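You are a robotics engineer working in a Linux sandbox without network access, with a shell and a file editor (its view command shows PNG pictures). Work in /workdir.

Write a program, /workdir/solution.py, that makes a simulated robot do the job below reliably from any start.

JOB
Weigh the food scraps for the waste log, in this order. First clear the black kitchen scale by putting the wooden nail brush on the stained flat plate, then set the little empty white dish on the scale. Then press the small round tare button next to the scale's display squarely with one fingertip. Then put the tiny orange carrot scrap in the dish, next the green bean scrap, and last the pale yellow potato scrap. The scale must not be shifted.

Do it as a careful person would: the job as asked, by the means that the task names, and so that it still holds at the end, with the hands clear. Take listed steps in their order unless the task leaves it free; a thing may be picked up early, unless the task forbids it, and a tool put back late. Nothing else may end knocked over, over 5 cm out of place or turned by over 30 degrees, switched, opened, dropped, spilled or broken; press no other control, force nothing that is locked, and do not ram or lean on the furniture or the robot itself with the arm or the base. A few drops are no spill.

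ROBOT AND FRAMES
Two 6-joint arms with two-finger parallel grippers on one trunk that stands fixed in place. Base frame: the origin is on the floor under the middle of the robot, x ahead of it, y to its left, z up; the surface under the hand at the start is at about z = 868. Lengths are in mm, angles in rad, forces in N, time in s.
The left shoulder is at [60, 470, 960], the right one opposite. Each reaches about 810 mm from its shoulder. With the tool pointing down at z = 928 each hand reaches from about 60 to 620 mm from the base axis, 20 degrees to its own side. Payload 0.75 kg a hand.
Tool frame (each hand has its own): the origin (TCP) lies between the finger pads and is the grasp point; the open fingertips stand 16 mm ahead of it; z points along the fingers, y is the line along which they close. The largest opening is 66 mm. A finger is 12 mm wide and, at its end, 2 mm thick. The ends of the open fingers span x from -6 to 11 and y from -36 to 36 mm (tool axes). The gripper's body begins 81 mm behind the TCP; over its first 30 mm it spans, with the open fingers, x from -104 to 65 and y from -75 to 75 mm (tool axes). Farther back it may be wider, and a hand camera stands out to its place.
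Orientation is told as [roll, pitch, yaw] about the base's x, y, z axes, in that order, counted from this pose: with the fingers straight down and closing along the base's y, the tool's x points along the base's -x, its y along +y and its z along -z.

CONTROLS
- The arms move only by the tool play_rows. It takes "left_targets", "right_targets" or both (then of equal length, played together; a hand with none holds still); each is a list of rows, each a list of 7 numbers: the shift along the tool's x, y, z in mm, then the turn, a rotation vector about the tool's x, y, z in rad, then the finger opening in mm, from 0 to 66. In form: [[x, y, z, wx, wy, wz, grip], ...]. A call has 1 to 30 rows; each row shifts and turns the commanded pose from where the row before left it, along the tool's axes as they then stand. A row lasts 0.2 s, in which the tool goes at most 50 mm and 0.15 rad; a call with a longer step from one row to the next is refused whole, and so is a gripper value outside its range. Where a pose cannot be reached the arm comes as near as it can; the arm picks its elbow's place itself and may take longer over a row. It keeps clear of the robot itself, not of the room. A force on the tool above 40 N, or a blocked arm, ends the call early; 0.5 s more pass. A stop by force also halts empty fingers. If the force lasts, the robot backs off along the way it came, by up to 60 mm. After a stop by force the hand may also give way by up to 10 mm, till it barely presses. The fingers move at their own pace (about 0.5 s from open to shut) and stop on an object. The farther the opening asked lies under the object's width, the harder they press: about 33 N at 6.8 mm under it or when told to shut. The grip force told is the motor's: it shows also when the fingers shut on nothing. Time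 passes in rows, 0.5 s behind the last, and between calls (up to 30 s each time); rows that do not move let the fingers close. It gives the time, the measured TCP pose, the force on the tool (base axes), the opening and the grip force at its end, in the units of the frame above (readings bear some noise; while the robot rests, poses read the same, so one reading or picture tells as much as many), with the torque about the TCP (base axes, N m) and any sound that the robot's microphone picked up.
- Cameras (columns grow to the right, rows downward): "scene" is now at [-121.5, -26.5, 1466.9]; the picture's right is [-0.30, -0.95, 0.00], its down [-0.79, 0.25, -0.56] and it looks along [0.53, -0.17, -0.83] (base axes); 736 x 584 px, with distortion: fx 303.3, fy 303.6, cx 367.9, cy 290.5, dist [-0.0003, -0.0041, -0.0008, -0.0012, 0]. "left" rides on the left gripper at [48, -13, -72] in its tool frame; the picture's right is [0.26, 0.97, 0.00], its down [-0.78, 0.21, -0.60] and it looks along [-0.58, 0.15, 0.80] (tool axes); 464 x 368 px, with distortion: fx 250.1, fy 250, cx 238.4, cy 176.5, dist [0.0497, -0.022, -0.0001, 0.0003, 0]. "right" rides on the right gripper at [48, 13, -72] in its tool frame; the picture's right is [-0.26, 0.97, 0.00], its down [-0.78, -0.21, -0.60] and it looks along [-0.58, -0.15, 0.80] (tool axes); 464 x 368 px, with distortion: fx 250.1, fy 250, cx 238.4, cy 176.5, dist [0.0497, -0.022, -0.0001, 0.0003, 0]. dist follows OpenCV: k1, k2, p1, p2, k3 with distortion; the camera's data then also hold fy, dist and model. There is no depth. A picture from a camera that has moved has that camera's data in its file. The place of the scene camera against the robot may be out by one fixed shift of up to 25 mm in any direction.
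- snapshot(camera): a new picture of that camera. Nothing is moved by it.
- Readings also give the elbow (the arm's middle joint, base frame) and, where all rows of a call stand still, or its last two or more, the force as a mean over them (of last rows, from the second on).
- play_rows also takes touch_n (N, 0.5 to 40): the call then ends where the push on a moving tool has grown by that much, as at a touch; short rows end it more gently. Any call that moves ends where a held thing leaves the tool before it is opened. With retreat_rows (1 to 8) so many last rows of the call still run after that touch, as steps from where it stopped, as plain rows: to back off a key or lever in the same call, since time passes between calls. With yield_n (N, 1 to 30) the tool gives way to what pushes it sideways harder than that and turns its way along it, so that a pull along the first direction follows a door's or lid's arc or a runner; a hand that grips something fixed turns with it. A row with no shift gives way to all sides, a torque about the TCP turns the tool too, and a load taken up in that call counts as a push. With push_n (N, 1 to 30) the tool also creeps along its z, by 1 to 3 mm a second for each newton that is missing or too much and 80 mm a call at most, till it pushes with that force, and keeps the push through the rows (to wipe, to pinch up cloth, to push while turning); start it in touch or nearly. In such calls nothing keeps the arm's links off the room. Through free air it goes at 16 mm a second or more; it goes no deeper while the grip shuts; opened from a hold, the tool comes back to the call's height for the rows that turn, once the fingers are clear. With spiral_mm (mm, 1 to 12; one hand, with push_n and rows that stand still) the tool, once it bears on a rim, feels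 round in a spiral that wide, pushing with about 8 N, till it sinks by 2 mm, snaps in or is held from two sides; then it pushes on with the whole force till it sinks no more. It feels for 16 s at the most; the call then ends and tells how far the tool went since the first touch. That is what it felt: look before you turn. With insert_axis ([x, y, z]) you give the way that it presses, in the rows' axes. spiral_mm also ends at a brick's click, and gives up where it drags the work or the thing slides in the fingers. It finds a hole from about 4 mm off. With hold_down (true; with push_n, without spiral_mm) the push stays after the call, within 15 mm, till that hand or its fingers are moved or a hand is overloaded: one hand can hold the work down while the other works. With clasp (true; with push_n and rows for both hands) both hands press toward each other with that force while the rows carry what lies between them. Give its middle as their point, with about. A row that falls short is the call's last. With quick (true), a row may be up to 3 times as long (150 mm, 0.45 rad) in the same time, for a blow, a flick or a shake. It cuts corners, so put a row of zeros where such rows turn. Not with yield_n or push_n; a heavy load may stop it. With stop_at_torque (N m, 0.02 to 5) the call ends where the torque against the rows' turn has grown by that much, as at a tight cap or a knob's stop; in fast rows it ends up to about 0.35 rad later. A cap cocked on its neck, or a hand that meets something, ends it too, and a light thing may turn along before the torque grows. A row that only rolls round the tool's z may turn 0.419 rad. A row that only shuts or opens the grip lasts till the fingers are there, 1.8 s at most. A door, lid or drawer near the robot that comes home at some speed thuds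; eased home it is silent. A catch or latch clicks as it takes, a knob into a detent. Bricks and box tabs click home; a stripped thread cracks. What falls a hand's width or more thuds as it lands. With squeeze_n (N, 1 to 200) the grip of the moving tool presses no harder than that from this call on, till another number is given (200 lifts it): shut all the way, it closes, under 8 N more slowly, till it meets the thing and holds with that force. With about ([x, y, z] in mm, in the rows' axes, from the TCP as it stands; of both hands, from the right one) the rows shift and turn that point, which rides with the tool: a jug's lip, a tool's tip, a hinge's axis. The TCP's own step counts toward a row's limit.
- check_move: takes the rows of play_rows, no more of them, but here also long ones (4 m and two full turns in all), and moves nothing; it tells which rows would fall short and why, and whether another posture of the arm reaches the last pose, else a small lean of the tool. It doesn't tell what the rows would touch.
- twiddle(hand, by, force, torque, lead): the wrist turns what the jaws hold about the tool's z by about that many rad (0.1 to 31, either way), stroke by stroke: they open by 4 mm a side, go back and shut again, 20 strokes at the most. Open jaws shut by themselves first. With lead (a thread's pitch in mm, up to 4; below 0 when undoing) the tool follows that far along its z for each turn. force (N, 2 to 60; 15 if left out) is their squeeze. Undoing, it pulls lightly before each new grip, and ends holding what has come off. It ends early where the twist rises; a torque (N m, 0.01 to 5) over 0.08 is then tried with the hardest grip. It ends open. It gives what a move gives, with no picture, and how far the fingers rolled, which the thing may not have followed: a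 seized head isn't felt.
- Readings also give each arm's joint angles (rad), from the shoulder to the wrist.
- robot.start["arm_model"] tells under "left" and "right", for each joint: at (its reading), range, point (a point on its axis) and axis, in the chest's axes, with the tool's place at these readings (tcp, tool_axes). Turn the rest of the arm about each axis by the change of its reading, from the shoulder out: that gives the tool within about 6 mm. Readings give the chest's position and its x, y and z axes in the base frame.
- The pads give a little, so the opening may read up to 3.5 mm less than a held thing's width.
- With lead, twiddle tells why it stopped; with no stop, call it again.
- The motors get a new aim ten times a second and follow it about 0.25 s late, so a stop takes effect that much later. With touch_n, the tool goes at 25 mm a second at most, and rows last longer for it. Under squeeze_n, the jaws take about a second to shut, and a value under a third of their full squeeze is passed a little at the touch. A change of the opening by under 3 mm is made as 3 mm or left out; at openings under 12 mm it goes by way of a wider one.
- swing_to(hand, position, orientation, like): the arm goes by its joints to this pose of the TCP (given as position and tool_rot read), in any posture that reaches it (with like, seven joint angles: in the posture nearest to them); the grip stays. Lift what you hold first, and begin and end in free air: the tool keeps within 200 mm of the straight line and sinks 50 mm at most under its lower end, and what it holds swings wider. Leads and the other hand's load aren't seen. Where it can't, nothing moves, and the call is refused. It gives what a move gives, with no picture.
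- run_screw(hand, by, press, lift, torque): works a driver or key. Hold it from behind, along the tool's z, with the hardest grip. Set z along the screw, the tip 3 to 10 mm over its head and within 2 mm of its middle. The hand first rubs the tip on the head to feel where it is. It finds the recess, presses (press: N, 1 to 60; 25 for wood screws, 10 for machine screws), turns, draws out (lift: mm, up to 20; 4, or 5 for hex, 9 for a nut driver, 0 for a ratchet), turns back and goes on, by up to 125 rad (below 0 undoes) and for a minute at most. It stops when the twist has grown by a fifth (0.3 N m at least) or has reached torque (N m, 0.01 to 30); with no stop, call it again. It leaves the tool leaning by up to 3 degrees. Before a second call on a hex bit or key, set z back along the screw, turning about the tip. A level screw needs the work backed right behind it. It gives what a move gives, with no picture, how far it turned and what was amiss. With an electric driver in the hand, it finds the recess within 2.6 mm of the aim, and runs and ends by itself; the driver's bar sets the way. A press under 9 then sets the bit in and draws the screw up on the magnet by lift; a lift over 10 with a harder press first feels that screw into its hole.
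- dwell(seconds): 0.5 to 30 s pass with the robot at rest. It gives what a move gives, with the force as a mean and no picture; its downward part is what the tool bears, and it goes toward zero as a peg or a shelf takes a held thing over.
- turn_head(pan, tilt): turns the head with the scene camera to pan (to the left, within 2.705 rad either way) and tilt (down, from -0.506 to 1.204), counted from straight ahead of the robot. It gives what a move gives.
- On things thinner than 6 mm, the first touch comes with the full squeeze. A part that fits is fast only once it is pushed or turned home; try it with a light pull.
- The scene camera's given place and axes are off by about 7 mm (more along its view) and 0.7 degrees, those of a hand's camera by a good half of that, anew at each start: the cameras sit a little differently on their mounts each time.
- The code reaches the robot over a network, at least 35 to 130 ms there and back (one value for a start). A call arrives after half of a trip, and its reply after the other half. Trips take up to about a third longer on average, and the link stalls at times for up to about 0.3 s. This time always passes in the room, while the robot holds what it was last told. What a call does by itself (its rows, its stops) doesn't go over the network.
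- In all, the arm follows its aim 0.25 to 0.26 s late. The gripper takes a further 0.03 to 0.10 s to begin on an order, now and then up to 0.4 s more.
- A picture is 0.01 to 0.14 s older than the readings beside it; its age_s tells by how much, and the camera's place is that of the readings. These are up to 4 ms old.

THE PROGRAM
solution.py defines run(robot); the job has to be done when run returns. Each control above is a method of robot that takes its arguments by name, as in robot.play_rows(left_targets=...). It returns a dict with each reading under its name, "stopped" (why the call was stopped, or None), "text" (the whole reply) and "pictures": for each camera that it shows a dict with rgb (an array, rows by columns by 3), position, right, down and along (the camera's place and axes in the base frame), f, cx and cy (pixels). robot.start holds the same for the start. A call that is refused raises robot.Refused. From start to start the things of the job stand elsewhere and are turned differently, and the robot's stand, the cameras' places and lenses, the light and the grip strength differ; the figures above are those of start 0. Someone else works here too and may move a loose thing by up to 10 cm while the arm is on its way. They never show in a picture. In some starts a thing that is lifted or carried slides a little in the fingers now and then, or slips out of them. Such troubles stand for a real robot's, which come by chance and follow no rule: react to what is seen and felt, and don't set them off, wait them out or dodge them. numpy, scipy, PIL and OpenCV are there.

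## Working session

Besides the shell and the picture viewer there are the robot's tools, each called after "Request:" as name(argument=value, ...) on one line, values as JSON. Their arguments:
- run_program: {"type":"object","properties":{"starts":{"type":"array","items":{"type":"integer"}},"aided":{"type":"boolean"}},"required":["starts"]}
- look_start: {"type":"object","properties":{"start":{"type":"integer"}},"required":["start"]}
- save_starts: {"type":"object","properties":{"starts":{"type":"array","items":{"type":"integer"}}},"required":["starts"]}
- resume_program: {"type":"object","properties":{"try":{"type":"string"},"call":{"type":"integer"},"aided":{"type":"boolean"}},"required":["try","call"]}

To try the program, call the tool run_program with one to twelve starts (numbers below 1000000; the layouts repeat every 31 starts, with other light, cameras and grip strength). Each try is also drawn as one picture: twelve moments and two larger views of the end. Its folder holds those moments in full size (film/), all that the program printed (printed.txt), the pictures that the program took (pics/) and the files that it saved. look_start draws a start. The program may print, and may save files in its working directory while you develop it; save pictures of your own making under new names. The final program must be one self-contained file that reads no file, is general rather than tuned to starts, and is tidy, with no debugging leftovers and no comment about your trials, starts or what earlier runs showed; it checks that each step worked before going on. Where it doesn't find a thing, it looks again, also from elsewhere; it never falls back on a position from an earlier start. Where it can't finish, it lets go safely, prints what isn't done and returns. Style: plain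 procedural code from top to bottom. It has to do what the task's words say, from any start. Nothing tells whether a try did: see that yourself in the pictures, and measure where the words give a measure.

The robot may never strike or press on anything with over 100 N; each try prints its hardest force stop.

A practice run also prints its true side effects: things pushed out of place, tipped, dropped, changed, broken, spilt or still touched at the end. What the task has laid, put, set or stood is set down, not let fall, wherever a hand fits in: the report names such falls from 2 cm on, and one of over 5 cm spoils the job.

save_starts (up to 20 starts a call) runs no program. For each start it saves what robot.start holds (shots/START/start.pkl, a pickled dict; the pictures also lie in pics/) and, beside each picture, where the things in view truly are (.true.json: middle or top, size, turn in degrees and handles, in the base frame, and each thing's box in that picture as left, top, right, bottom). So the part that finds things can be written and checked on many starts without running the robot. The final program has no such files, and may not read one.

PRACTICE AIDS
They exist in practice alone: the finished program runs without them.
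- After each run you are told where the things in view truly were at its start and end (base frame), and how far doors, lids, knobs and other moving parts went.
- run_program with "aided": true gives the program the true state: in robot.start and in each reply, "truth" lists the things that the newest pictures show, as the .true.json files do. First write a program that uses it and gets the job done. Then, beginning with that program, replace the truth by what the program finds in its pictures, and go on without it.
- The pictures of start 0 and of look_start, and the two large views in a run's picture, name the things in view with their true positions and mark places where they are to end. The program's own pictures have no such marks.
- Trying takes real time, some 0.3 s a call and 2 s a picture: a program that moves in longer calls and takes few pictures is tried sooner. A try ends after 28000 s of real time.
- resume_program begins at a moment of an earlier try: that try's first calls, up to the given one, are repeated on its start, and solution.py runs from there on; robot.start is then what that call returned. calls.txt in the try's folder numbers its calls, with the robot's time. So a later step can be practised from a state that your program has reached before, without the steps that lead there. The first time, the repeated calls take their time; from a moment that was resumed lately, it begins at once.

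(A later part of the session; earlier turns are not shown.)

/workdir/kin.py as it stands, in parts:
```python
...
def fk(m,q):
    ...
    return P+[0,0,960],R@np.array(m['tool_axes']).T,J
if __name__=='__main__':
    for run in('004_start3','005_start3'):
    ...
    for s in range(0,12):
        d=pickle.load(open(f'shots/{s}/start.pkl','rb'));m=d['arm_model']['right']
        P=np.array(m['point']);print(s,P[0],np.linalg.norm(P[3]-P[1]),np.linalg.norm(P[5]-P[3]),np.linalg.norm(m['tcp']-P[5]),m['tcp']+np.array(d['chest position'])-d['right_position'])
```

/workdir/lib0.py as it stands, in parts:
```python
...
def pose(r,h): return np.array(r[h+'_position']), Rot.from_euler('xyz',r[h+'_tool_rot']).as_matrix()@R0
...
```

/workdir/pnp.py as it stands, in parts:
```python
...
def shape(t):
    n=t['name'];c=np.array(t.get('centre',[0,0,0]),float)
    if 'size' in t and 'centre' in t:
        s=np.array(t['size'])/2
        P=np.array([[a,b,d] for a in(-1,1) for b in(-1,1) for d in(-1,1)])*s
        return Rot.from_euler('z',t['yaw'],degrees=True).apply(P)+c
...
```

Request:
run_program(starts=[1,3,4,9], aided=true)

```text
start 1: the program ran to its end; ended at 124 s after 119 calls; force stops 0; side effects: none; picture: runs/006_start1/film.png
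truly, at the start (base frame, mm): nail brush middle [371.0, -10.0, 903.0], turned -76.0 degrees; used plate middle [600.0, -25.0, 878.0], turned -90.0 degrees; tablet dish middle [412.0, 202.0, 883.0], turned -105.0 degrees; kitchen scale pan top [371.0, -10.0, 886.0], turned -76.0 degrees; kitchen scale tare button middle [284.0, -88.0, 887.0], slid to -0.0 (shut 0.0, open 2.0); carrot scrap middle [515.0, -175.0, 871.0], turned 65.0 degrees; bean scrap middle [327.0, -230.0, 871.0], turned 87.0 degrees; potato scrap middle [479.0, -245.0, 871.0], turned -125.0 degrees; kitchen scale middle [354.0, -14.0, 877.0], turned -76.0 degrees; dial middle [340.0, -305.0, 916.0], turned to 0.0 degrees (shut 0.0, open 355.0); kitchen timer middle [340.0, -305.0, 885.0], turned -90.0 degrees; top bench drawer unit drawer middle [518.0, 100.0, 744.0], slid to 0.0 (shut 0.0, open 475.0)
truly, at the end (base frame, mm): nail brush middle [371.0, -10.0, 903.0], turned -76.0 degrees; used plate middle [600.0, -25.0, 878.0], turned -90.0 degrees; tablet dish middle [412.0, 202.0, 883.0], turned -105.0 degrees; kitchen scale pan top [371.0, -10.0, 886.0], turned -76.0 degrees; kitchen scale tare button middle [284.0, -88.0, 887.0], slid to -0.0 (shut 0.0, open 2.0); carrot scrap middle [515.0, -175.0, 871.0], turned 65.0 degrees; bean scrap middle [327.0, -230.0, 871.0], turned 87.0 degrees; kitchen scale middle [354.0, -14.0, 877.0], turned -76.0 degrees; dial middle [340.0, -305.0, 916.0], turned to 0.0 degrees (shut 0.0, open 355.0); kitchen timer middle [340.0, -305.0, 885.0], turned -90.0 degrees
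truly, parts that move: kitchen scale tare button slides from 0 (shut) to 2 (open) mm: -0 at the start, -0 to -0 on the way, -0 at the end; dial turns from 0 (shut) to 355 (open) degrees: 0 at the start, 0 to 0 on the way, 0 at the end; top bench drawer unit drawer slides from 0 (shut) to 475 (open) mm: 0 at the start, 0 to 0 on the way, 0 at the end; second bench drawer unit drawer slides from 0 (shut) to 475 (open) mm: 0 at the start, 0 to 0 on the way, 0 at the end; red stop button slides from 0 (shut) to 4 (open) mm: -0 at the start, -0 to -0 on the way, -0 at the end; green wash button slides from 0 (shut) to 4 (open) mm: -0 at the start, -0 to -0 on the way, -0 at the end; belt switch turns from 0 (shut) to 50 (open) degrees: 0 at the start, 0 to 0 on the way, 0 at the end

start 3: the program ran to its end; ended at 119 s after 119 calls; force stops 0; side effects: none; picture: runs/006_start3/film.png
truly, at the start (base frame, mm): nail brush middle [348.0, 39.0, 903.0], turned -90.0 degrees; used plate middle [647.0, 54.0, 878.0], turned 19.0 degrees; tablet dish middle [346.0, 227.0, 883.0], turned 107.0 degrees; kitchen scale pan top [348.0, 39.0, 886.0], turned -90.0 degrees; kitchen scale tare button middle [244.0, -16.0, 887.0], slid to -0.0 (shut 0.0, open 2.0); carrot scrap middle [402.0, -182.0, 871.0], turned -167.0 degrees; bean scrap middle [315.0, -96.0, 871.0], turned -33.0 degrees; potato scrap middle [378.0, -250.0, 871.0], turned 54.0 degrees; kitchen scale middle [330.0, 39.0, 877.0], turned -90.0 degrees; dial middle [290.0, -241.0, 916.0], turned to 0.0 degrees (shut 0.0, open 355.0); kitchen timer middle [290.0, -241.0, 885.0], turned -90.0 degrees; top bench drawer unit drawer middle [468.0, 300.0, 744.0], slid to 0.0 (shut 0.0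, open 475.0)
truly, at the end (base frame, mm): nail brush middle [348.0, 39.0, 903.0], turned -90.0 degrees; used plate middle [647.0, 54.0, 878.0], turned 19.0 degrees; tablet dish middle [346.0, 227.0, 883.0], turned 107.0 degrees; kitchen scale pan top [348.0, 39.0, 886.0], turned -90.0 degrees; kitchen scale tare button middle [244.0, -16.0, 887.0], slid to -0.0 (shut 0.0, open 2.0); carrot scrap middle [402.0, -182.0, 871.0], turned -167.0 degrees; bean scrap middle [315.0, -96.0, 871.0], turned -33.0 degrees; potato scrap middle [378.0, -250.0, 871.0], turned 54.0 degrees; kitchen scale middle [330.0, 39.0, 877.0], turned -90.0 degrees; dial middle [290.0, -241.0, 916.0], turned to 0.0 degrees (shut 0.0, open 355.0); kitchen timer middle [290.0, -241.0, 885.0], turned -90.0 degrees
truly, parts that move: kitchen scale tare button slides from 0 (shut) to 2 (open) mm: -0 at the start, -0 to -0 on the way, -0 at the end; dial turns from 0 (shut) to 355 (open) degrees: 0 at the start, 0 to 0 on the way, 0 at the end; top bench drawer unit drawer slides from 0 (shut) to 475 (open) mm: 0 at the start, 0 to 0 on the way, 0 at the end; second bench drawer unit drawer slides from 0 (shut) to 475 (open) mm: 0 at the start, 0 to 0 on the way, 0 at the end; red stop button slides from 0 (shut) to 4 (open) mm: -0 at the start, -0 to -0 on the way, -0 at the end; green wash button slides from 0 (shut) to 4 (open) mm: -0 at the start, -0 to -0 on the way, -0 at the end; belt switch turns from 0 (shut) to 50 (open) degrees: 0 at the start, 0 to 0 on the way, 0 at the end

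start 4: the program ran to its end; ended at 120 s after 119 calls; force stops 0; side effects: none; picture: runs/006_start4/film.png
truly, at the start (base frame, mm): nail brush middle [333.0, 38.0, 903.0], turned -101.0 degrees; used plate middle [602.0, 72.0, 878.0], turned 139.0 degrees; tablet dish middle [360.0, 312.0, 883.0], turned 14.0 degrees; kitchen scale pan top [333.0, 38.0, 886.0], turned -101.0 degrees; kitchen scale tare button middle [220.0, 3.0, 887.0], slid to -0.0 (shut 0.0, open 2.0); carrot scrap middle [358.0, -147.0, 871.0], turned 170.0 degrees; bean scrap middle [447.0, -152.0, 871.0], turned 176.0 degrees; potato scrap middle [353.0, -202.0, 871.0], turned -94.0 degrees; kitchen scale middle [315.0, 41.0, 877.0], turned -101.0 degrees; dial middle [290.0, -240.0, 916.0], turned to 0.0 degrees (shut 0.0, open 355.0); kitchen timer middle [290.0, -240.0, 885.0], turned -90.0 degrees; top bench drawer unit drawer middle [468.0, 200.0, 744.0], slid to 0.0 (shut 0.0, open 475.0)
truly, at the end (base frame, mm): nail brush middle [333.0, 38.0, 903.0], turned -101.0 degrees; used plate middle [602.0, 72.0, 878.0], turned 139.0 degrees; tablet dish middle [360.0, 312.0, 883.0], turned 14.0 degrees; kitchen scale pan top [333.0, 38.0, 886.0], turned -101.0 degrees; kitchen scale tare button middle [220.0, 3.0, 887.0], slid to -0.0 (shut 0.0, open 2.0); kitchen scale middle [315.0, 41.0, 877.0], turned -101.0 degrees; dial middle [290.0, -240.0, 916.0], turned to 0.0 degrees (shut 0.0, open 355.0); kitchen timer middle [290.0, -240.0, 885.0], turned -90.0 degrees
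truly, parts that move: kitchen scale tare button slides from 0 (shut) to 2 (open) mm: -0 at the start, -0 to -0 on the way, -0 at the end; dial turns from 0 (shut) to 355 (open) degrees: 0 at the start, 0 to 0 on the way, 0 at the end; top bench drawer unit drawer slides from 0 (shut) to 475 (open) mm: 0 at the start, 0 to 0 on the way, 0 at the end; second bench drawer unit drawer slides from 0 (shut) to 475 (open) mm: 0 at the start, 0 to 0 on the way, 0 at the end; red stop button slides from 0 (shut) to 4 (open) mm: -0 at the start, -0 to -0 on the way, -0 at the end; green wash button slides from 0 (shut) to 4 (open) mm: -0 at the start, -0 to -0 on the way, -0 at the end; belt switch turns from 0 (shut) to 50 (open) degrees: 0 at the start, 0 to 0 on the way, 0 at the end

start 9: the program ran to its end; ended at 121 s after 119 calls; force stops 0; side effects: none; picture: runs/006_start9/film.png
truly, at the start (base frame, mm): nail brush middle [368.0, 64.0, 903.0], turned -94.0 degrees; used plate middle [600.0, 80.0, 878.0], turned -90.0 degrees; tablet dish middle [421.0, 315.0, 883.0], turned 40.0 degrees; kitchen scale pan top [368.0, 64.0, 886.0], turned -94.0 degrees; kitchen scale tare button middle [261.0, 16.0, 887.0], slid to -0.0 (shut 0.0, open 2.0); carrot scrap middle [483.0, -119.0, 871.0], turned 106.0 degrees; bean scrap middle [456.0, -164.0, 871.0], turned 71.0 degrees; potato scrap middle [419.0, -181.0, 871.0], turned 155.0 degrees; kitchen scale middle [350.0, 65.0, 877.0], turned -94.0 degrees; dial middle [340.0, -200.0, 916.0], turned to 0.0 degrees (shut 0.0, open 355.0); kitchen timer middle [340.0, -200.0, 885.0], turned -90.0 degrees; top bench drawer unit drawer middle [518.0, 200.0, 744.0], slid to 0.0 (shut 0.0,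 open 475.0)
truly, at the end (base frame, mm): nail brush middle [368.0, 64.0, 903.0], turned -94.0 degrees; used plate middle [600.0, 80.0, 878.0], turned -90.0 degrees; tablet dish middle [421.0, 315.0, 883.0], turned 40.0 degrees; kitchen scale pan top [368.0, 64.0, 886.0], turned -94.0 degrees; kitchen scale tare button middle [261.0, 16.0, 887.0], slid to -0.0 (shut 0.0, open 2.0); carrot scrap middle [483.0, -119.0, 871.0], turned 106.0 degrees; bean scrap middle [456.0, -164.0, 871.0], turned 71.0 degrees; potato scrap middle [419.0, -181.0, 871.0], turned 155.0 degrees; kitchen scale middle [350.0, 65.0, 877.0], turned -94.0 degrees; dial middle [340.0, -200.0, 916.0], turned to 0.0 degrees (shut 0.0, open 355.0); kitchen timer middle [340.0, -200.0, 885.0], turned -90.0 degrees
truly, parts that move: kitchen scale tare button slides from 0 (shut) to 2 (open) mm: -0 at the start, -0 to -0 on the way, -0 at the end; dial turns from 0 (shut) to 355 (open) degrees: 0 at the start, 0 to 0 on the way, 0 at the end; top bench drawer unit drawer slides from 0 (shut) to 475 (open) mm: 0 at the start, 0 to 0 on the way, 0 at the end; second bench drawer unit drawer slides from 0 (shut) to 475 (open) mm: 0 at the start, 0 to 0 on the way, 0 at the end; green wash button slides from 0 (shut) to 4 (open) mm: -0 at the start, -0 to -0 on the way, -0 at the end; red stop button slides from 0 (shut) to 4 (open) mm: -0 at the start, -0 to -0 on the way, -0 at the end; belt switch turns from 0 (shut) to 50 (open) degrees: 0 at the start, 0 to 0 on the way, 0 at the end
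```

```bash
cd /workdir; cat > mont.py <<'E'
import cv2,numpy as np
def mont(ims,cols,path,scale=1.0,labels=None):
    h=max(i.shape[0] for i in ims);w=max(i.shape[1] for i in ims)
    rows=-(-len(ims)//cols);M=np.zeros((rows*h,cols*w,3),np.uint8)
    for k,i in enumerate(ims):
        if i.ndim==2:i=np.dstack([i]*3)
        i=np.ascontiguousarray(i[...,::-1]).astype(np.uint8)
        cv2.putText(i,str(labels[k] if labels else k),(4,int(16/scale)),0,0.5/scale,(0,255,0),1)
        M[k//cols*h:k//cols*h+i.shape[0],k%cols*w:k%cols*w+i.shape[1]]=i
    cv2.imwrite(path,cv2.resize(M,None,fx=scale,fy=scale,interpolation=cv2.INTER_AREA if scale<1 else cv2.INTER_CUBIC))
E
python3 -c "
import pickle
from mont import *
L=pickle.load(open('runs/006_start4/log.pkl','rb'))
ims=[l['r']['pictures'][l['cam']]['rgb'] for l in L if l.get('cam') in('left','right')]
mont(ims,6,'v/a.png',0.7)
"
```

```text
(no output)
```

View /workdir/v/a.png

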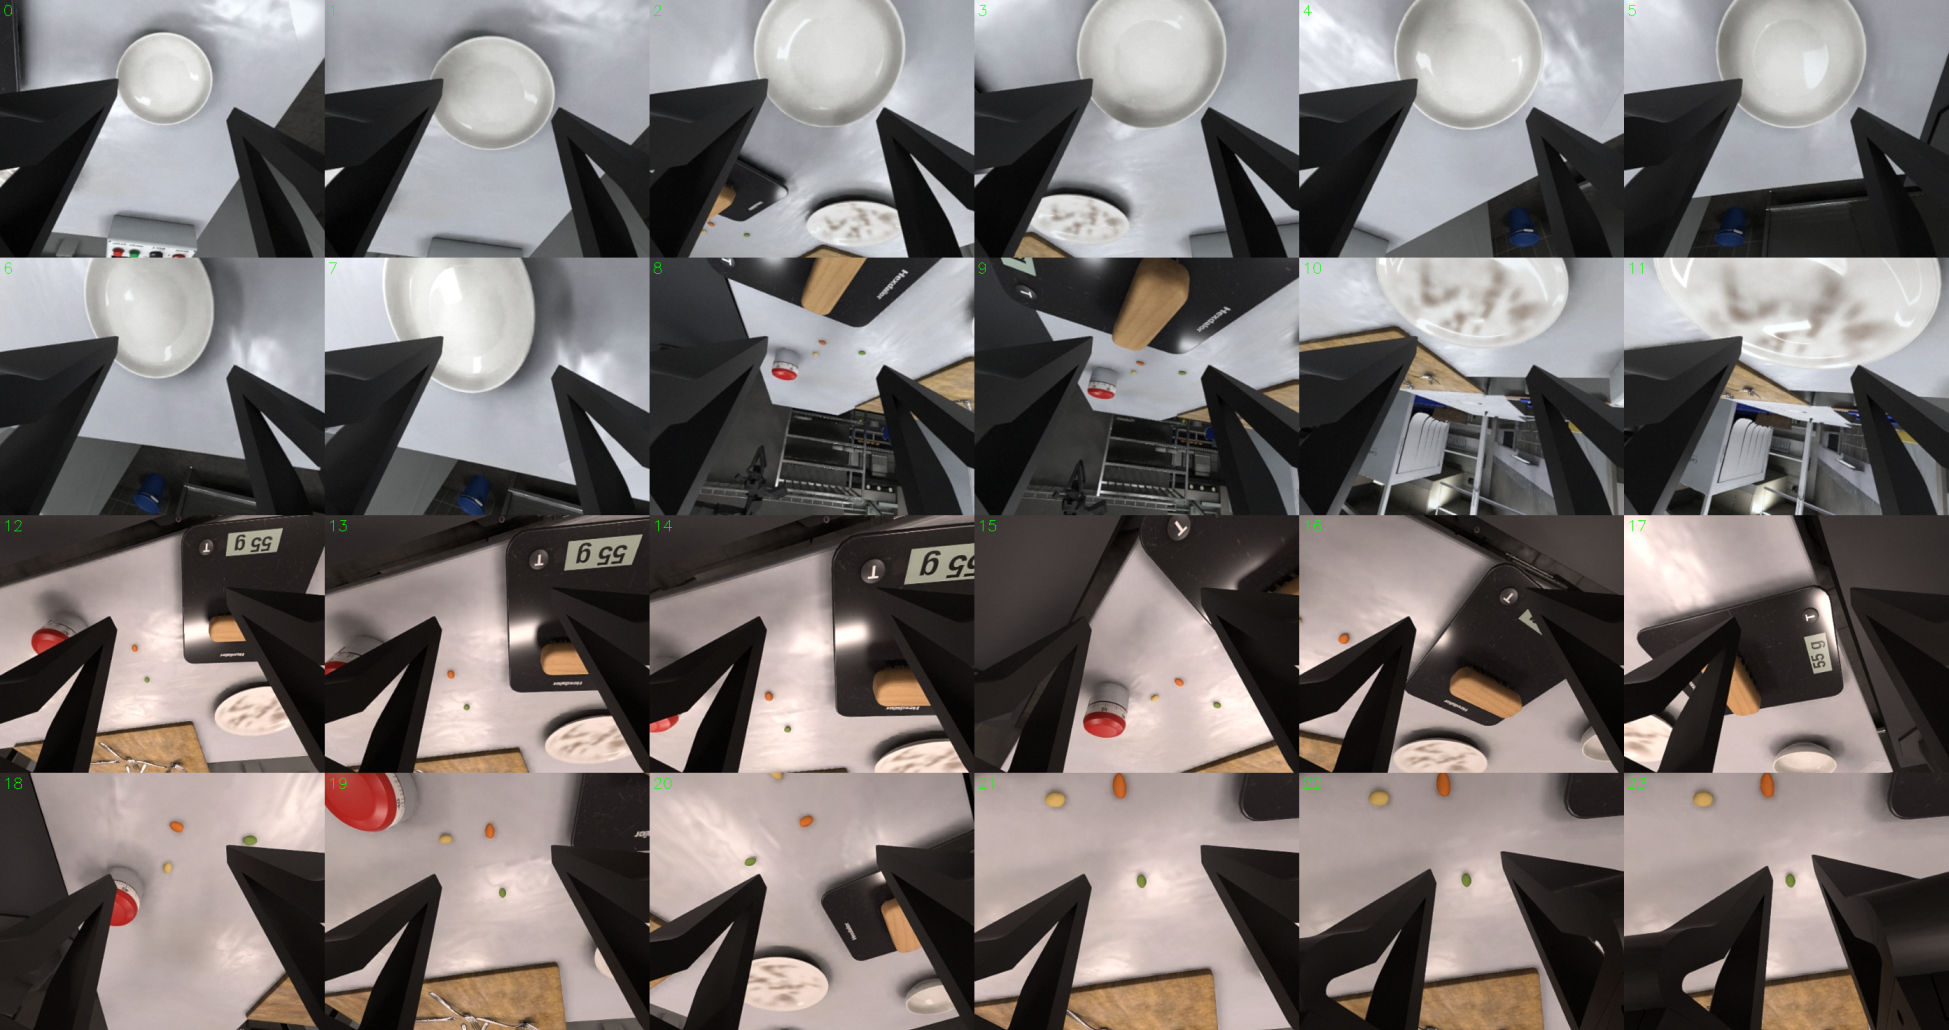

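```bash
cd /workdir; cat > lag.py <<'E'
import numpy as np,pickle,sys
from kin import *
def ik(m,q,p,R):
    q=np.array(q,float);idx=[0,1,3,4,5,6]
    for _ in range(8):
        P,Rr,J=fk(m,q);q[idx]+=np.linalg.solve(J,np.r_[p-P,Rot.from_matrix(R@Rr.T).as_rotvec()])
    return q
idx=[0,1,3,4,5,6]
for s in(1,3,4,9):
    L=pickle.load(open(f'runs/006_start{s}/log.pkl','rb'));m=L[0]['r']['arm_model']
    for h in('left','right'):
        prev=None;D=[];
        for l in L:
            if l.get('h')!=h: continue
            q=ik(m[h],l['r'][h+'_joint angles'],*pose(l['r'],h));qc=ik(m[h],q,*l['cmd'])
            if prev is not None:
                D.append(np.r_[(q-prev)[idx],(qc-q)[idx]]*1000)
                if s==3 and h=='right' and l['tag']=='rand' and len(D)%2<2 and len(D)>45 and len(D)<62: print('dq',D[-1][:6],'lag',D[-1][6:])
            prev=q
        D=np.array(D)
        for lo,hi in((2,15),(15,60),(60,9000)):
            if h=='left' and lo<60: continue
            print(s,h,lo,' | '.join('%5.1f±%3.1f %5.1f±%3.1f'%(lambda a,b:(np.median(a),a.std(),np.median(b),b.std()))(D[(D[:,j]>lo)&(D[:,j]<hi),6+j],D[(-D[:,j]>lo)&(-D[:,j]<hi),6+j]) for j in range(6)))
E
python3 lag.py 2>/dev/null
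```

```text
1 left 60   8.2±0.2   4.1±15.4 |  13.2±2.9 -21.5±6.4 |   2.4±9.8 -10.0±6.0 |  -4.5±0.0  -9.3±0.0 |   3.0±1.3  -3.9±6.6 |   7.9±3.1   0.6±10.1
1 right 2   3.4±3.4  -1.7±1.5 |  12.1±4.2 -11.6±17.0 |   3.9±4.7  -0.2±3.2 |  -0.6±2.5  -4.1±3.3 |  -0.6±1.8  -6.4±4.2 |   4.4±5.1  -3.5±4.6
1 right 15   3.0±2.7  -3.3±1.7 |  13.7±3.8 -29.5±4.1 |  13.9±4.8  -8.7±6.8 |   2.5±2.9  -6.1±7.5 |   1.7±4.2  -8.3±3.6 |   4.6±3.7  -4.6±2.8
1 right 60   1.0±0.0  -1.9±6.4 |  12.3±5.0 -19.2±5.5 |   8.6±8.3  -5.3±6.5 |   nan±nan   nan±nan |   2.4±4.2  -3.0±3.9 |   3.6±2.6  -2.8±5.9
3 left 60   7.4±6.3   1.8±7.7 |  12.1±3.6 -17.5±9.6 |   8.1±11.8 -11.5±3.3 |   0.3±3.4  -7.0±0.0 |   9.2±1.0  -7.4±5.2 |   7.8±3.8   3.6±6.5
dq [ 18.2   0.8  22.9 -20.4 -13.5  10.2] lag [  4.7 -10.6  10.6  -4.7  -1.9   8.1]
dq [-16.3  14.  -43.1  30.8  29.9 -76.9] lag [ 1.2  9.9 -7.2 -2.2  3.5  0.1]
dq [ 18.8  -3.   43.6 -10.5 -35.   35.1] lag [  8.9 -35.4  18.8 -13.1 -11.1  11.8]
dq [-21.9   0.2   0.7  -0.4  -7.8  -4.8] lag [-0.3 -8.1  6.1 -2.9  2.5  0.4]
dq [ 5.1 -0.1  0.5 -5.5 -0.2 13.8] lag [  3.4 -21.8  12.8  -2.8  -5.8   8.1]
dq [-1.  -0.2 -1.1 -3.4  1.5 53.4] lag [  2.4 -11.6   3.   -6.    1.6  10. ]
dq [  0.4  -1.5  -1.1   3.5  18.6 -58.2] lag [  3.1 -30.1  -5.6  -1.4   4.1  -2. ]
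dq [ -1.3   8.1 -61.8  -1.2  33.9  -9.9] lag [-1.8 10.8 -9.4 -2.6  5.6 -1. ]
dq [ -1.6  -0.5  22.8   1.3  -6.6 -27.9] lag [ 0.2  7.7  7.9 -4.  -3.8 -2.2]
dq [  0.4 -15.2  51.9  -5.3 -46.5  32. ] lag [  1.6 -30.9  10.6  -2.9  -3.9   5. ]
dq [ -0.7  -0.5 -31.   37.5  27.5   2.3] lag [  0.3   8.1 -13.5   1.1   5.8   5.4]
dq [  3.1  -0.3  -0.5 -50.3  -0.1 -41.7] lag [ 4.4  8.2 -4.4 -7.9 -3.8 -4.2]
dq [ -4.6   0.3   5.4  42.9 -11.4  38.5] lag [-0.6 -3.3 12.7  3.3 -8.3 10. ]
dq [ -2.8  -0.2   1.1 -17.6  -1.   22.7] lag [ 0.1 -2.1 -1.4 -7.6  6.1  8.6]
dq [ 15.8   7.9 -11.2  -0.4  -0.6 -29.1] lag [ 4.3  8.3 -5.7 -6.1 -5.3  1.4]
dq [ -7.5  -0.4  39.   -3.8 -20.9 -80.5] lag [ -1.7 -23.8   6.6  -7.6  -3.7  -5.6]
3 right 2   5.0±1.0  -0.6±1.7 |  11.1±1.4 -35.4±0.0 |  11.4±3.7  -5.7±3.4 |  -1.0±3.6  -4.9±4.1 |   1.4±1.0  -2.2±3.4 |   8.1±3.1  -0.8±2.1
3 right 15   4.4±1.7  -1.4±1.7 |  10.5±0.9 -31.9±7.6 |  10.6±4.0  -9.1±4.1 |   1.7±2.4  -7.9±6.9 |   4.8±5.4  -5.7±2.9 |   8.6±2.6  -1.8±2.5
3 right 60   2.7±0.3   2.0±8.2 |  12.4±5.4 -30.6±7.1 |  12.3±11.0 -10.0±7.4 |   nan±nan   nan±nan |   5.0±3.1  -6.6±4.0 |   8.3±3.0  -3.4±6.0
4 left 60   6.7±2.7  -0.9±6.6 |  13.3±2.1 -15.9±4.9 |  10.1±9.1 -13.3±1.7 |   7.0±5.9  -6.7±0.0 |   9.1±0.5  -2.7±2.6 |   9.7±3.3  -0.1±7.3
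4 right 2   4.5±3.1  -0.9±1.8 |  14.4±4.4 -13.6±11.6 |   3.8±5.4 -10.5±6.1 |   0.4±3.9  -3.4±3.7 |  -0.6±3.6  -2.3±3.8 |   5.3±3.7  -0.9±4.4
4 right 15   5.3±1.0  -1.3±1.3 |  16.4±3.6 -23.5±1.7 |  11.7±5.8 -15.1±3.7 |   2.3±2.3  -6.2±7.4 |   4.6±3.4  -8.7±4.6 |   8.7±2.7  -0.6±2.4
4 right 60   3.6±0.7   1.4±15.8 |  19.3±4.4 -21.7±4.5 |   2.1±8.1 -25.1±7.6 |   nan±nan   nan±nan |   6.6±4.3  -4.5±5.8 |   8.0±3.6  -2.5±11.2
9 left 60   6.7±0.5   5.2±3.5 |   6.8±3.1 -17.7±7.7 |   4.6±7.0  -4.8±4.3 |   3.8±0.7 -17.6±0.0 |   8.4±2.6  -3.4±2.7 |  12.3±2.8  -0.5±3.7
9 right 2   1.8±0.9  -2.9±1.3 |   9.9±7.5 -20.7±12.2 |  10.6±1.3  -1.9±5.3 |  -2.0±3.2  -7.2±2.1 |   2.7±3.2  -2.9±4.0 |   1.4±2.5  -4.9±2.4
9 right 15   2.3±1.5  -3.4±1.2 |  10.8±1.5 -28.4±6.7 |  11.4±5.8  -6.1±3.6 |  -0.8±2.0  -6.7±8.9 |   4.0±1.9  -5.4±5.1 |   4.1±2.5  -7.4±2.0
9 right 60  -2.5±0.0  -3.6±12.4 |  12.8±2.7 -26.5±9.7 |  11.0±10.7  -8.8±5.0 |   nan±nan   nan±nan |   2.2±4.0  -8.0±3.5 |   0.5±2.5  -5.8±9.1
```

```bash
cd /workdir; cat > geo.py <<'E'
import numpy as np,cv2,pickle,json
from scipy.spatial.transform import Rotation as Rot
from lib0 import pose
def cam(c): return np.c_[c['right'],c['down'],c['along']],np.array(c['position'],float)
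def proj(c,R,p,X):
    Y=(np.atleast_2d(X)-p)@R
    x,y=Y[:,0]/Y[:,2],Y[:,1]/Y[:,2]
    k1,k2,p1,p2,k3=c['dist'];r2=x*x+y*y;g=1+k1*r2+k2*r2*r2
    return np.c_[c['cx']+c['f']*(x*g+2*p1*x*y+p2*(r2+2*x*x)),c['cy']+c['fy']*(y*g+p1*(r2+2*y*y)+2*p2*x*y)]
def shots(run):
    L=pickle.load(open(f'runs/{run}/log.pkl','rb'))
    return L,[l for l in L if l.get('cam') in('left','right')]
E
python3 -c "
from geo import *
from mont import *
ims=[]
for run,ks in(('006_start4',(0,21,23)),('006_start9',(0,21,23))):
  L,S=shots(run)
  for k in ks:
    l=S[k];h=l['cam'];c=l['r']['pictures'][h];R,p=cam(c);P,T=pose(l['last'],h);g=l['last'][h+'_grip_width']
    print(h,g,np.round(T.T@(p-P),1),np.round(T.T@R,4).tolist(),c['f'],c['fy'],c['cx'],c['cy'],c['dist'])
    im=cv2.resize((255*(c['rgb']/255.)**.6).astype(np.uint8),None,fx=3,fy=3,interpolation=cv2.INTER_CUBIC)
    for x in(-6,6):
      for y in(-g/2,g/2):
        u=proj(c,R,p,P+T@[x,y,16])[0]*3+1;cv2.circle(im,(int(u[0]),int(u[1])),3,(255,0,0),-1)
    ims.append(im[250:650,400:1080])
mont(ims,3,'v/a.png',1)
"
```

```text
left 66.0 [ 46.8 -14.4 -73.6] [[0.2574, -0.7745, -0.5777], [0.9663, 0.2056, 0.1548], [-0.0011, -0.5982, 0.8013]] 250.1 250.0 238.4 176.5 [ 0. -0. -0.  0.  0.]
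right 66.0 [ 47.4  12.3 -72.6] [[-0.2562, -0.7748, -0.578], [0.9666, -0.2061, -0.1523], [-0.0011, -0.5978, 0.8017]] 250.1 250.0 238.4 176.5 [ 0. -0. -0.  0.  0.]
right 25.2 [ 47.1  12.5 -72.9] [[-0.256, -0.7751, -0.5776], [0.9667, -0.2061, -0.1518], [-0.0014, -0.5972, 0.8021]] 250.1 250.0 238.4 176.5 [ 0. -0. -0.  0.  0.]
left 66.1 [ 47.1 -12.7 -73. ] [[0.2577, -0.7757, -0.5761], [0.9662, 0.207, 0.1536], [-0.0001, -0.5962, 0.8028]] 250.1 250.0 238.4 176.5 [ 0. -0. -0.  0.  0.]
right 66.1 [ 47.6  13.2 -72.7] [[-0.2551, -0.7759, -0.5771], [0.9669, -0.2042, -0.1529], [0.0009, -0.597, 0.8023]] 250.1 250.0 238.4 176.5 [ 0. -0. -0.  0.  0.]
right 24.9 [ 47.9  13.3 -72.6] [[-0.2544, -0.7768, -0.5762], [0.9671, -0.2046, -0.1513], [-0.0004, -0.5957, 0.8032]] 250.1 250.0 238.4 176.5 [ 0. -0. -0.  0.  0.]
```

View /workdir/v/a.png

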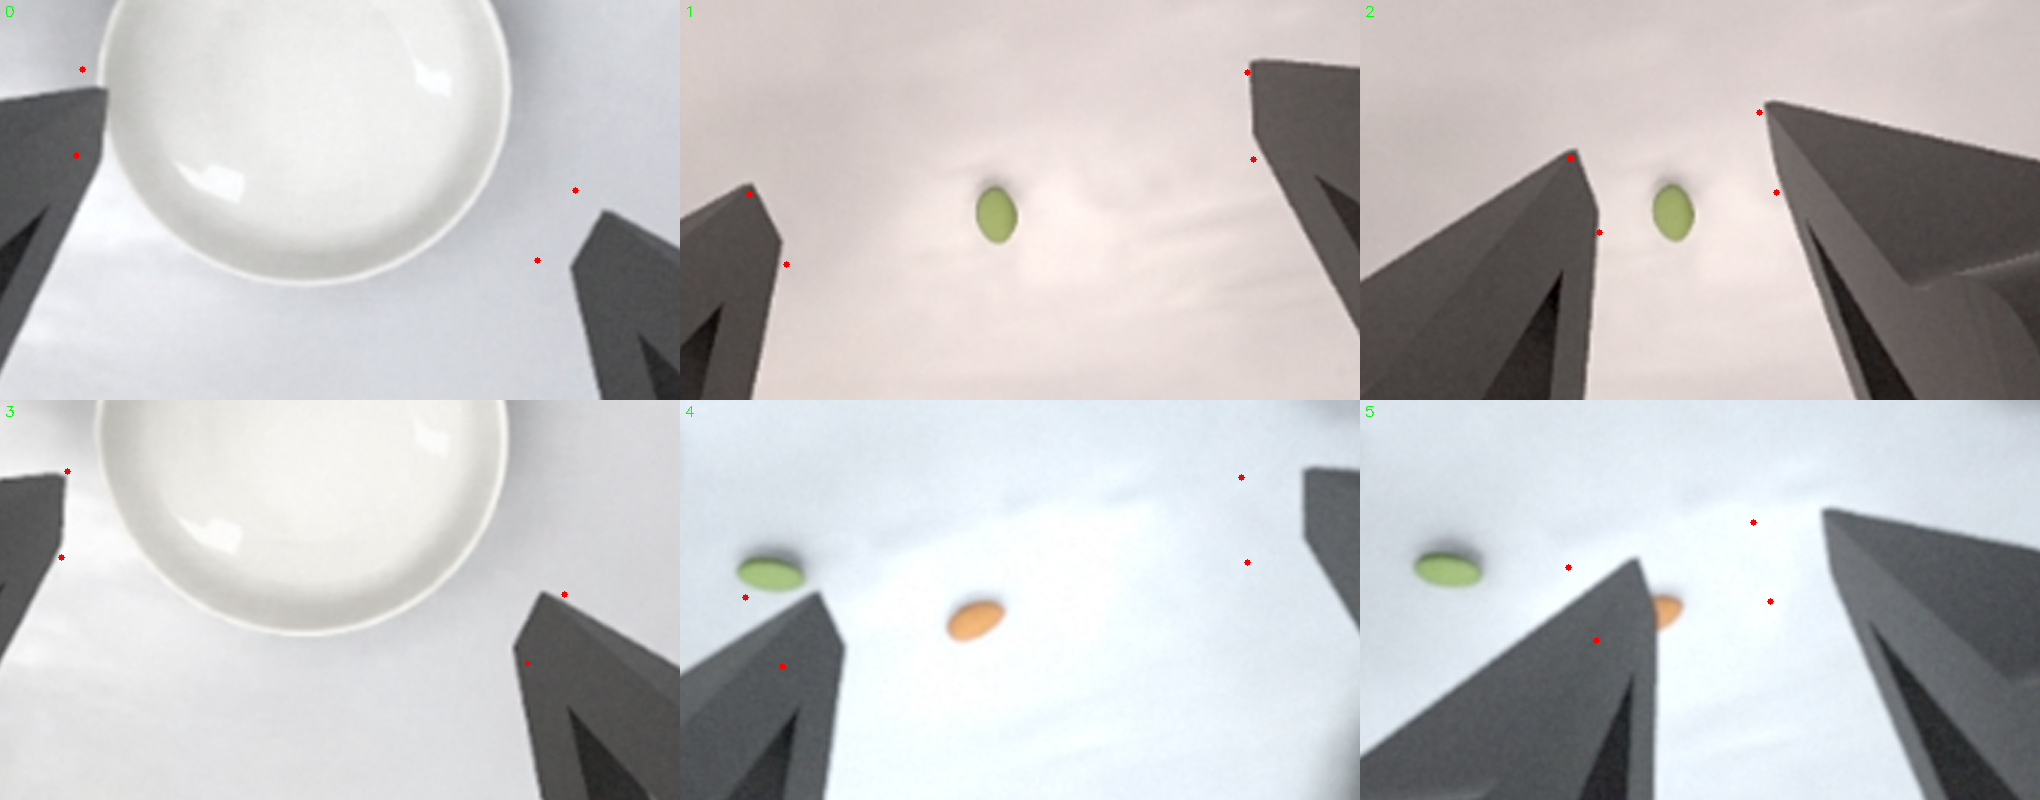

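```bash
cd /workdir; cat > fing.py <<'E'
from geo import *
from scipy.optimize import least_squares
np.set_printoptions(precision=2,suppress=True,linewidth=200)
def samp(img,uv):
    uv=uv.astype(np.float32);return cv2.remap(img,uv[...,0],uv[...,1],cv2.INTER_LINEAR,borderMode=cv2.BORDER_REPLICATE)
def edges(gray,uv,n,reach,sign):
    t=np.arange(-reach-1,reach+1.01,.5)
    P=samp(gray,uv[:,None]+t[None,:,None]*n[:,None])
    D=P[:,4:]-P[:,:-4];D=np.abs(D) if sign==0 else D*sign
    t=t[2:-2];k=np.clip(D.argmax(1),1,len(t)-2);i=np.arange(len(uv))
    a,b,c=D[i,k-1],D[i,k],D[i,k+1]
    return t[k]+.25*np.clip((a-c)/np.minimum(a-2*b+c,-1e-6),-1,1),b
# model: xa, xb, xc(at z=-30), xo,yo (at z=-15), thick, ztip
def model(m,g):
    xa,xb,xc,xo,yo,th=m;segs=[]
    for s in(-1,1):
        y=s*g/2
        segs+=[([xo,y+s*yo,-15],[xa,y+s*th,16],s,14),([xa,y,16],[xb,y,16],s,8),([xb,y,16],[xc,y,-30],s,14)]
    X=[];D=[]
    for a,b,s,n in segs:
        a,b=np.array(a,float),np.array(b,float);t=np.linspace(.12,.88,n)[:,None]
        X.append(a+t*(b-a));D.append(np.tile(s*(b-a)/np.linalg.norm(b-a),(n,1)))
    return np.vstack(X),np.vstack(D)
def pn(c,R,p,X,D):
    u=proj(c,R,p,X);d=proj(c,R,p,X+D*.1)-u;d/=np.linalg.norm(d,axis=1)[:,None]
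    return u,np.c_[d[:,1],-d[:,0]]
def ap(R,p,v): return Rot.from_rotvec(v[:3]).as_matrix()@R,p+v[3:]
if __name__=='__main__':
    G=[]
    for s in range(40):
        d=pickle.load(open(f'shots/{s}/start.pkl','rb'))
        for h in('left','right'):
            c=d['pictures'][h];R,p=cam(c);P,T=pose(d,h);G.append(dict(s=s,h=h,R=T.T@R,p=T.T@(p-P),pics=[(c,d[h+'_grip_width'])]))
    for h in('left','right'):
        print(h,np.mean([g['p'] for g in G if g['h']==h],0),np.std([g['p'] for g in G if g['h']==h],0),np.round(np.mean([g['R'] for g in G if g['h']==h],0),4).tolist(),np.std([g['R'] for g in G if g['h']==h],0).max())
    for s in(1,3,4,9):
        L,S=shots(f'006_start{s}');g=[g for g in G if g['s']==s and g['h']=='right'][0]
        g['pics']+=[(l['r']['pictures']['right'],l['last']['right_grip_width']) for l in S[-3:-1]]
    m=np.array([5.5,-4.5,-16,16,20,1.5])
    for g in G:
        g['gray']=[cv2.GaussianBlur(c['rgb'].astype(np.float32).mean(2),(0,0),.7) for c,_ in g['pics']]
        best=None;c,w=g['pics'][0];X,D=model(m,w);u,n=pn(c,g['R'],g['p'],X,D)
        sh=np.stack(np.meshgrid(np.arange(-40,41),np.arange(-40,41)),-1).reshape(-1,1,2)
        sc=np.clip(samp(g['gray'][0],u+sh+n*4)-samp(g['gray'][0],u+sh-n*4),-40,40).sum(1)
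        sh=sh[sc.argmax(),0];g['v']=np.r_[0,0,0,-g['R'][:,:2]@sh*100/250]
    for it,reach in enumerate((14,10,6,4,3,3)):
        for g in G:
            g['obs']=[]
            for (c,w),gray in zip(g['pics'],g['gray']):
                X,D=model(m,w);u,n=pn(c,*ap(g['R'],g['p'],g['v']),X,D);t,b=edges(gray,u,n,reach,1)
                g['obs'].append((c,w,u+n*t[:,None],n,(b>15)&(u[:,0]>3)&(u[:,0]<460)&(u[:,1]<365)))
        def res(g,v,m):
            return np.concatenate([(((proj(c,*ap(g['R'],g['p'],v),model(m,w)[0])-q)*n).sum(1))[ok] for c,w,q,n,ok in g['obs']]+[v[:3]/.02,v[3:]/8])
        for k in range(3):
            A=np.zeros((6,6));B=np.zeros(6)
            for g in G:
                r=least_squares(lambda v:res(g,v,m),g['v'],loss='cauchy',f_scale=max(.6,reach/4),x_scale=[.01]*3+[1]*3,max_nfev=8);g['v']=r.x;g['r']=r.fun[:-6]
                w=1/np.sqrt(1+(r.fun/max(.6,reach/4))**2)
                Jv=np.array([(res(g,r.x+e,m)-r.fun)/e.sum() for e in np.diag([1e-4]*3+[.01]*3)]).T*w[:,None]
                Jm=np.array([(res(g,r.x,m+e)-r.fun)/.01 for e in np.eye(6)*.01]).T*w[:,None]
                Jm-=Jv@np.linalg.lstsq(Jv,Jm,rcond=None)[0];A+=Jm.T@Jm;B+=Jm.T@(r.fun*w)
            m=m-np.linalg.solve(A+np.eye(6),B)
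        print(m,np.median(np.abs(np.concatenate([g['r'] for g in G]))))
    for h in('left','right'):
        V=np.array([np.r_[np.degrees(g['v'][:3]),g['v'][3:]] for g in G if g['h']==h and len(g['r'])>45]);print(h,len(V),V.mean(0),V.std(0),np.abs(V).max(0))
    for g in G[:20]:print(g['s'],g['h'],len(g['r']),'%.2f'%np.median(np.abs(g['r'])),np.degrees(g['v'][:3]),g['v'][3:])
    pickle.dump({(g['s'],g['h']):(g['R'],g['p'],g['v']) for g in G},open('mounts.pkl','wb'))
E
time python3 fing.py
```

```text
left [ 48.31 -13.27 -73.32] [1.3  1.14 0.21] [[0.2565, -0.7756, -0.5768], [0.9666, 0.206, 0.1528], [0.0003, -0.5967, 0.8025]] 0.0011395425889662296
right [ 48.1   12.53 -72.55] [0.77 0.74 0.6 ] [[-0.2558, -0.7758, -0.5768], [0.9667, -0.2052, -0.1528], [0.0001, -0.5967, 0.8024]] 0.0012190233199304696
[ 6.09 -3.69 -9.02 18.69 24.9   6.83] 1.0910341390523617
[ 5.71 -3.66 -5.09 19.46 19.25  7.71] 0.8213347961100601
[ 5.38 -4.18 -3.92 19.52 17.1   7.78] 0.4928555098149246
[ 4.94 -4.48 -2.89 18.98 14.87  8.38] 0.3638741007945821
[ 4.6  -4.45 -2.58 18.89 13.28  8.67] 0.28681630383744444
[ 4.57 -4.38 -2.46 18.81 12.06  8.62] 0.28038599472395886
left 1 [ -0.18  -6.06   1.48   6.84  10.88 -25.68] [0. 0. 0. 0. 0. 0.] [ 0.18  6.06  1.48  6.84 10.88 25.68]
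right 1 [ -0.2   -7.62   0.59   8.62 -16.65  -2.3 ] [0. 0. 0. 0. 0. 0.] [ 0.2   7.62  0.59  8.62 16.65  2.3 ]
0 left 26 0.26 [-5.39  0.18  0.16] [  2.73 -25.46 -31.86]
0 right 4 0.12 [-0.04 -0.03 -0.08] [-7.94  2.71 -0.19]
1 left 15 0.62 [  0.06 -14.99  -0.24] [10.99  2.47  8.56]
1 right 41 0.62 [-11.1    3.43  -4.04] [-17.78 -33.55   9.36]
2 left 19 0.22 [-0.13 -0.2  -0.  ] [-2.78  3.18 -3.99]
2 right 29 0.24 [ 3.54 -7.55 -2.93] [-1.72  0.99  5.17]
3 left 22 0.26 [ 0.23  0.28 -0.53] [  1.85 -11.64  -1.83]
3 right 35 0.38 [-14.67  -2.48   5.27] [  0.02 -17.95  20.48]
4 left 42 0.38 [ 0.15 -6.31 -5.6 ] [ 1.65  1.87 -7.9 ]
4 right 49 0.64 [-0.2  -7.62  0.59] [  8.62 -16.65  -2.3 ]
5 left 39 0.23 [ 0.63 -7.66  0.44] [ 2.55 -5.36  3.57]
5 right 22 0.17 [3.61 0.03 9.01] [-3.57  5.39 -1.14]
6 left 14 0.91 [-0.13 -0.02 -0.21] [-20.62   2.94  -1.41]
6 right 1 0.01 [ 0.05 -0.03  0.07] [-2.   -9.46 -0.09]
7 left 22 0.07 [-8.22 -0.06 -0.03] [  -0.53  -14.34 -131.74]
7 right 24 0.15 [ 0.17 -3.79  0.15] [ 0.67 -9.96  0.29]
8 left 10 0.26 [ 0.05  0.07 -0.17] [  2.77 -16.48   1.09]
8 right 10 0.48 [ 0.88  0.09 -0.16] [  4.96  -5.56 -14.9 ]
9 left 38 0.31 [-0.12 -2.79  2.48] [ 0.51 -3.42 -9.04]
9 right 44 0.53 [ 0.38 -0.27 -3.11] [ 1.59 -7.59 -2.68]
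real	0m27.904s
user	0m27.514s
sys	0m0.750s
```

```bash
cd /workdir; sed -i 's/np.tile(s\*(b-a)/np.tile(-s*(b-a)/' fing.py; time python3 fing.py | tail -28
```

```text
[  7.26  -2.89 -10.54  13.18   9.01  -1.04] 0.40780019881340007
[ 7.61 -2.53 -9.94 15.02 10.59  0.75] 0.15166144790118463
[ 7.83 -2.17 -9.66 15.68  9.72  1.38] 0.1282332359207273
[ 7.91 -2.   -9.55 15.95  9.34  1.64] 0.11411436271248712
[ 7.91 -1.96 -9.51 16.02  9.25  1.77] 0.10342885375747055
[ 7.9  -1.94 -9.49 16.03  9.25  1.87] 0.0972434125748359
left 40 [ 1.71 -0.05 -0.47 -1.18  2.21 -2.09] [0.76 0.59 2.68 3.41 4.88 6.1 ] [ 4.44  1.51 12.13 11.63 17.3  28.25]
right 38 [-1.84 -0.03 -0.5   0.84 -3.15 -2.59] [0.47 0.42 0.82 2.33 2.23 3.7 ] [ 2.87  1.    3.03  5.97  9.63 13.11]
0 left 61 0.10 [ 1.71 -0.89  0.73] [-2.39  2.61  2.69]
0 right 72 0.09 [-1.59 -0.36 -0.59] [-1.29 -5.31  3.44]
1 left 63 0.11 [ 2.91 -0.84  0.89] [-2.62  1.52  1.08]
1 right 209 0.16 [-1.96 -0.18 -0.46] [ 1.16 -1.1  -3.04]
2 left 47 0.10 [ 1.16 -0.28  0.09] [-0.7   5.12 -2.64]
2 right 61 0.10 [-2.58 -0.56 -1.32] [ 0.79  1.19 -4.9 ]
3 left 59 0.07 [1.48 0.45 0.42] [ 0.55  5.87 -1.87]
3 right 185 0.22 [-1.39 -0.29 -0.37] [-1.91 -3.21 -2.55]
4 left 51 0.23 [ 3.79  1.44 -1.34] [  2.6   -2.93 -10.42]
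4 right 194 0.15 [-1.71  0.04 -0.96] [ 1.57 -4.25 -1.67]
5 left 68 0.08 [ 1.2  -0.57  0.35] [-3.11  7.38  2.98]
5 right 60 0.08 [-1.95  0.07 -0.95] [ 1.71 -3.56 -0.89]
6 left 59 0.09 [0.98 0.09 0.34] [-1.62  7.58 -2.31]
6 right 45 0.19 [-3.27  0.26  1.33] [-4.95 -0.58 -2.32]
7 left 54 0.14 [1.64 0.34 1.42] [ 3.37  7.31 -3.06]
7 right 65 0.08 [-2.11  0.15 -0.62] [ 0.42 -3.45 -0.85]
8 left 65 0.12 [ 2.58 -0.65  0.45] [-1.15 -1.09 -4.38]
8 right 69 0.06 [-2.15  0.76 -0.72] [ 2.52 -3.17 -0.73]
9 left 72 0.07 [1.28 0.56 0.74] [ 4.26  4.02 -5.26]
9 right 199 0.23 [-0.67  0.76  0.28] [ 3.64 -9.63 -5.11]
real	0m19.219s
user	0m19.157s
sys	0m0.496s
```

```bash
cd /workdir; python3 - <<'E'
s=open('fing.py').read()
s=s.replace("xa,xb,xc,xo,yo,th=m","xa,xb,xc,xo,yo,th,yt,yc,zt=m")
s=s.replace("([xo,y+s*yo,-15],[xa,y+s*th,16],s,14),([xa,y,16],[xb,y,16],s,8),([xb,y,16],[xc,y,-30],s,14)","([xo,y+s*yo,-15],[xa,y+s*th,zt],s,14),([xa,y+s*yt,zt],[xb,y+s*yt,zt],s,8),([xb,y+s*yt,zt],[xc,y+s*yc,-30],s,14)")
s=s.replace("m=np.array([5.5,-4.5,-16,16,20,1.5])","m=np.array([7.9,-2,-9.5,16,9.3,1.9,0,1,16])")
s=s.replace("v[:3]/.02,v[3:]/8","v[:3]/.03,v[3:]/12").replace("np.eye(6)*.01","np.eye(9)*.01").replace("A=np.zeros((6,6));B=np.zeros(6)","A=np.zeros((9,9));B=np.zeros(9)").replace("A+np.eye(6)","A+np.eye(9)*.1")
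s=s.replace("(14,10,6,4,3,3)","(8,5,4,3,3,3,3,3)").replace("len(g['r'])>45","len(g['r'])>58").replace("G[:20]","G[:10]")
open('fing.py','w').write(s)
E
python3 fing.py | tail -15
```

```text
[  8.33  -1.38 -17.73  14.71  15.34   2.24   0.03   4.5   16.04] 0.07671635222269974
[  8.34  -1.37 -17.74  14.7   15.37   2.24   0.03   4.51  16.02] 0.0758343277809892
[  8.33  -1.38 -17.74  14.71  15.33   2.25   0.03   4.51  16.03] 0.07591031110313168
left 26 [-0.1  -0.03  0.05  0.06  0.69  1.28] [0.22 0.24 0.56 2.29 3.38 3.  ] [0.45 0.45 1.62 5.94 6.15 8.42]
right 28 [-0.15  0.01 -0.04  0.74 -0.   -1.14] [0.36 0.36 0.43 2.51 3.44 2.94] [1.66 1.46 1.55 6.13 8.54 6.71]
0 left 62 0.06 [-0.21 -0.27 -0.05] [-3.07 -1.24  3.  ]
0 right 72 0.06 [ 0.08 -0.17  0.11] [-1.27 -1.96  3.89]
1 left 64 0.11 [ 0.38 -0.43 -0.12] [-3.27 -3.57  2.06]
1 right 211 0.06 [ 0.35 -0.16  0.54] [ 1.29  3.76 -2.17]
2 left 49 0.09 [-0.31 -0.24 -0.21] [-0.32  2.28 -2.18]
2 right 64 0.07 [ 0.03 -0.33 -0.22] [ 0.42  6.75 -3.86]
3 left 59 0.08 [-0.24  0.36 -0.4 ] [ 0.99  2.1  -1.32]
3 right 190 0.08 [ 0.35 -0.05  0.27] [-1.95  0.32 -2.22]
4 left 66 0.05 [-0.07  0.18 -0.  ] [ 2.79 -3.89  1.93]
4 right 197 0.09 [ 0.03  0.02 -0.2 ] [ 1.99 -0.59 -1.2 ]
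```

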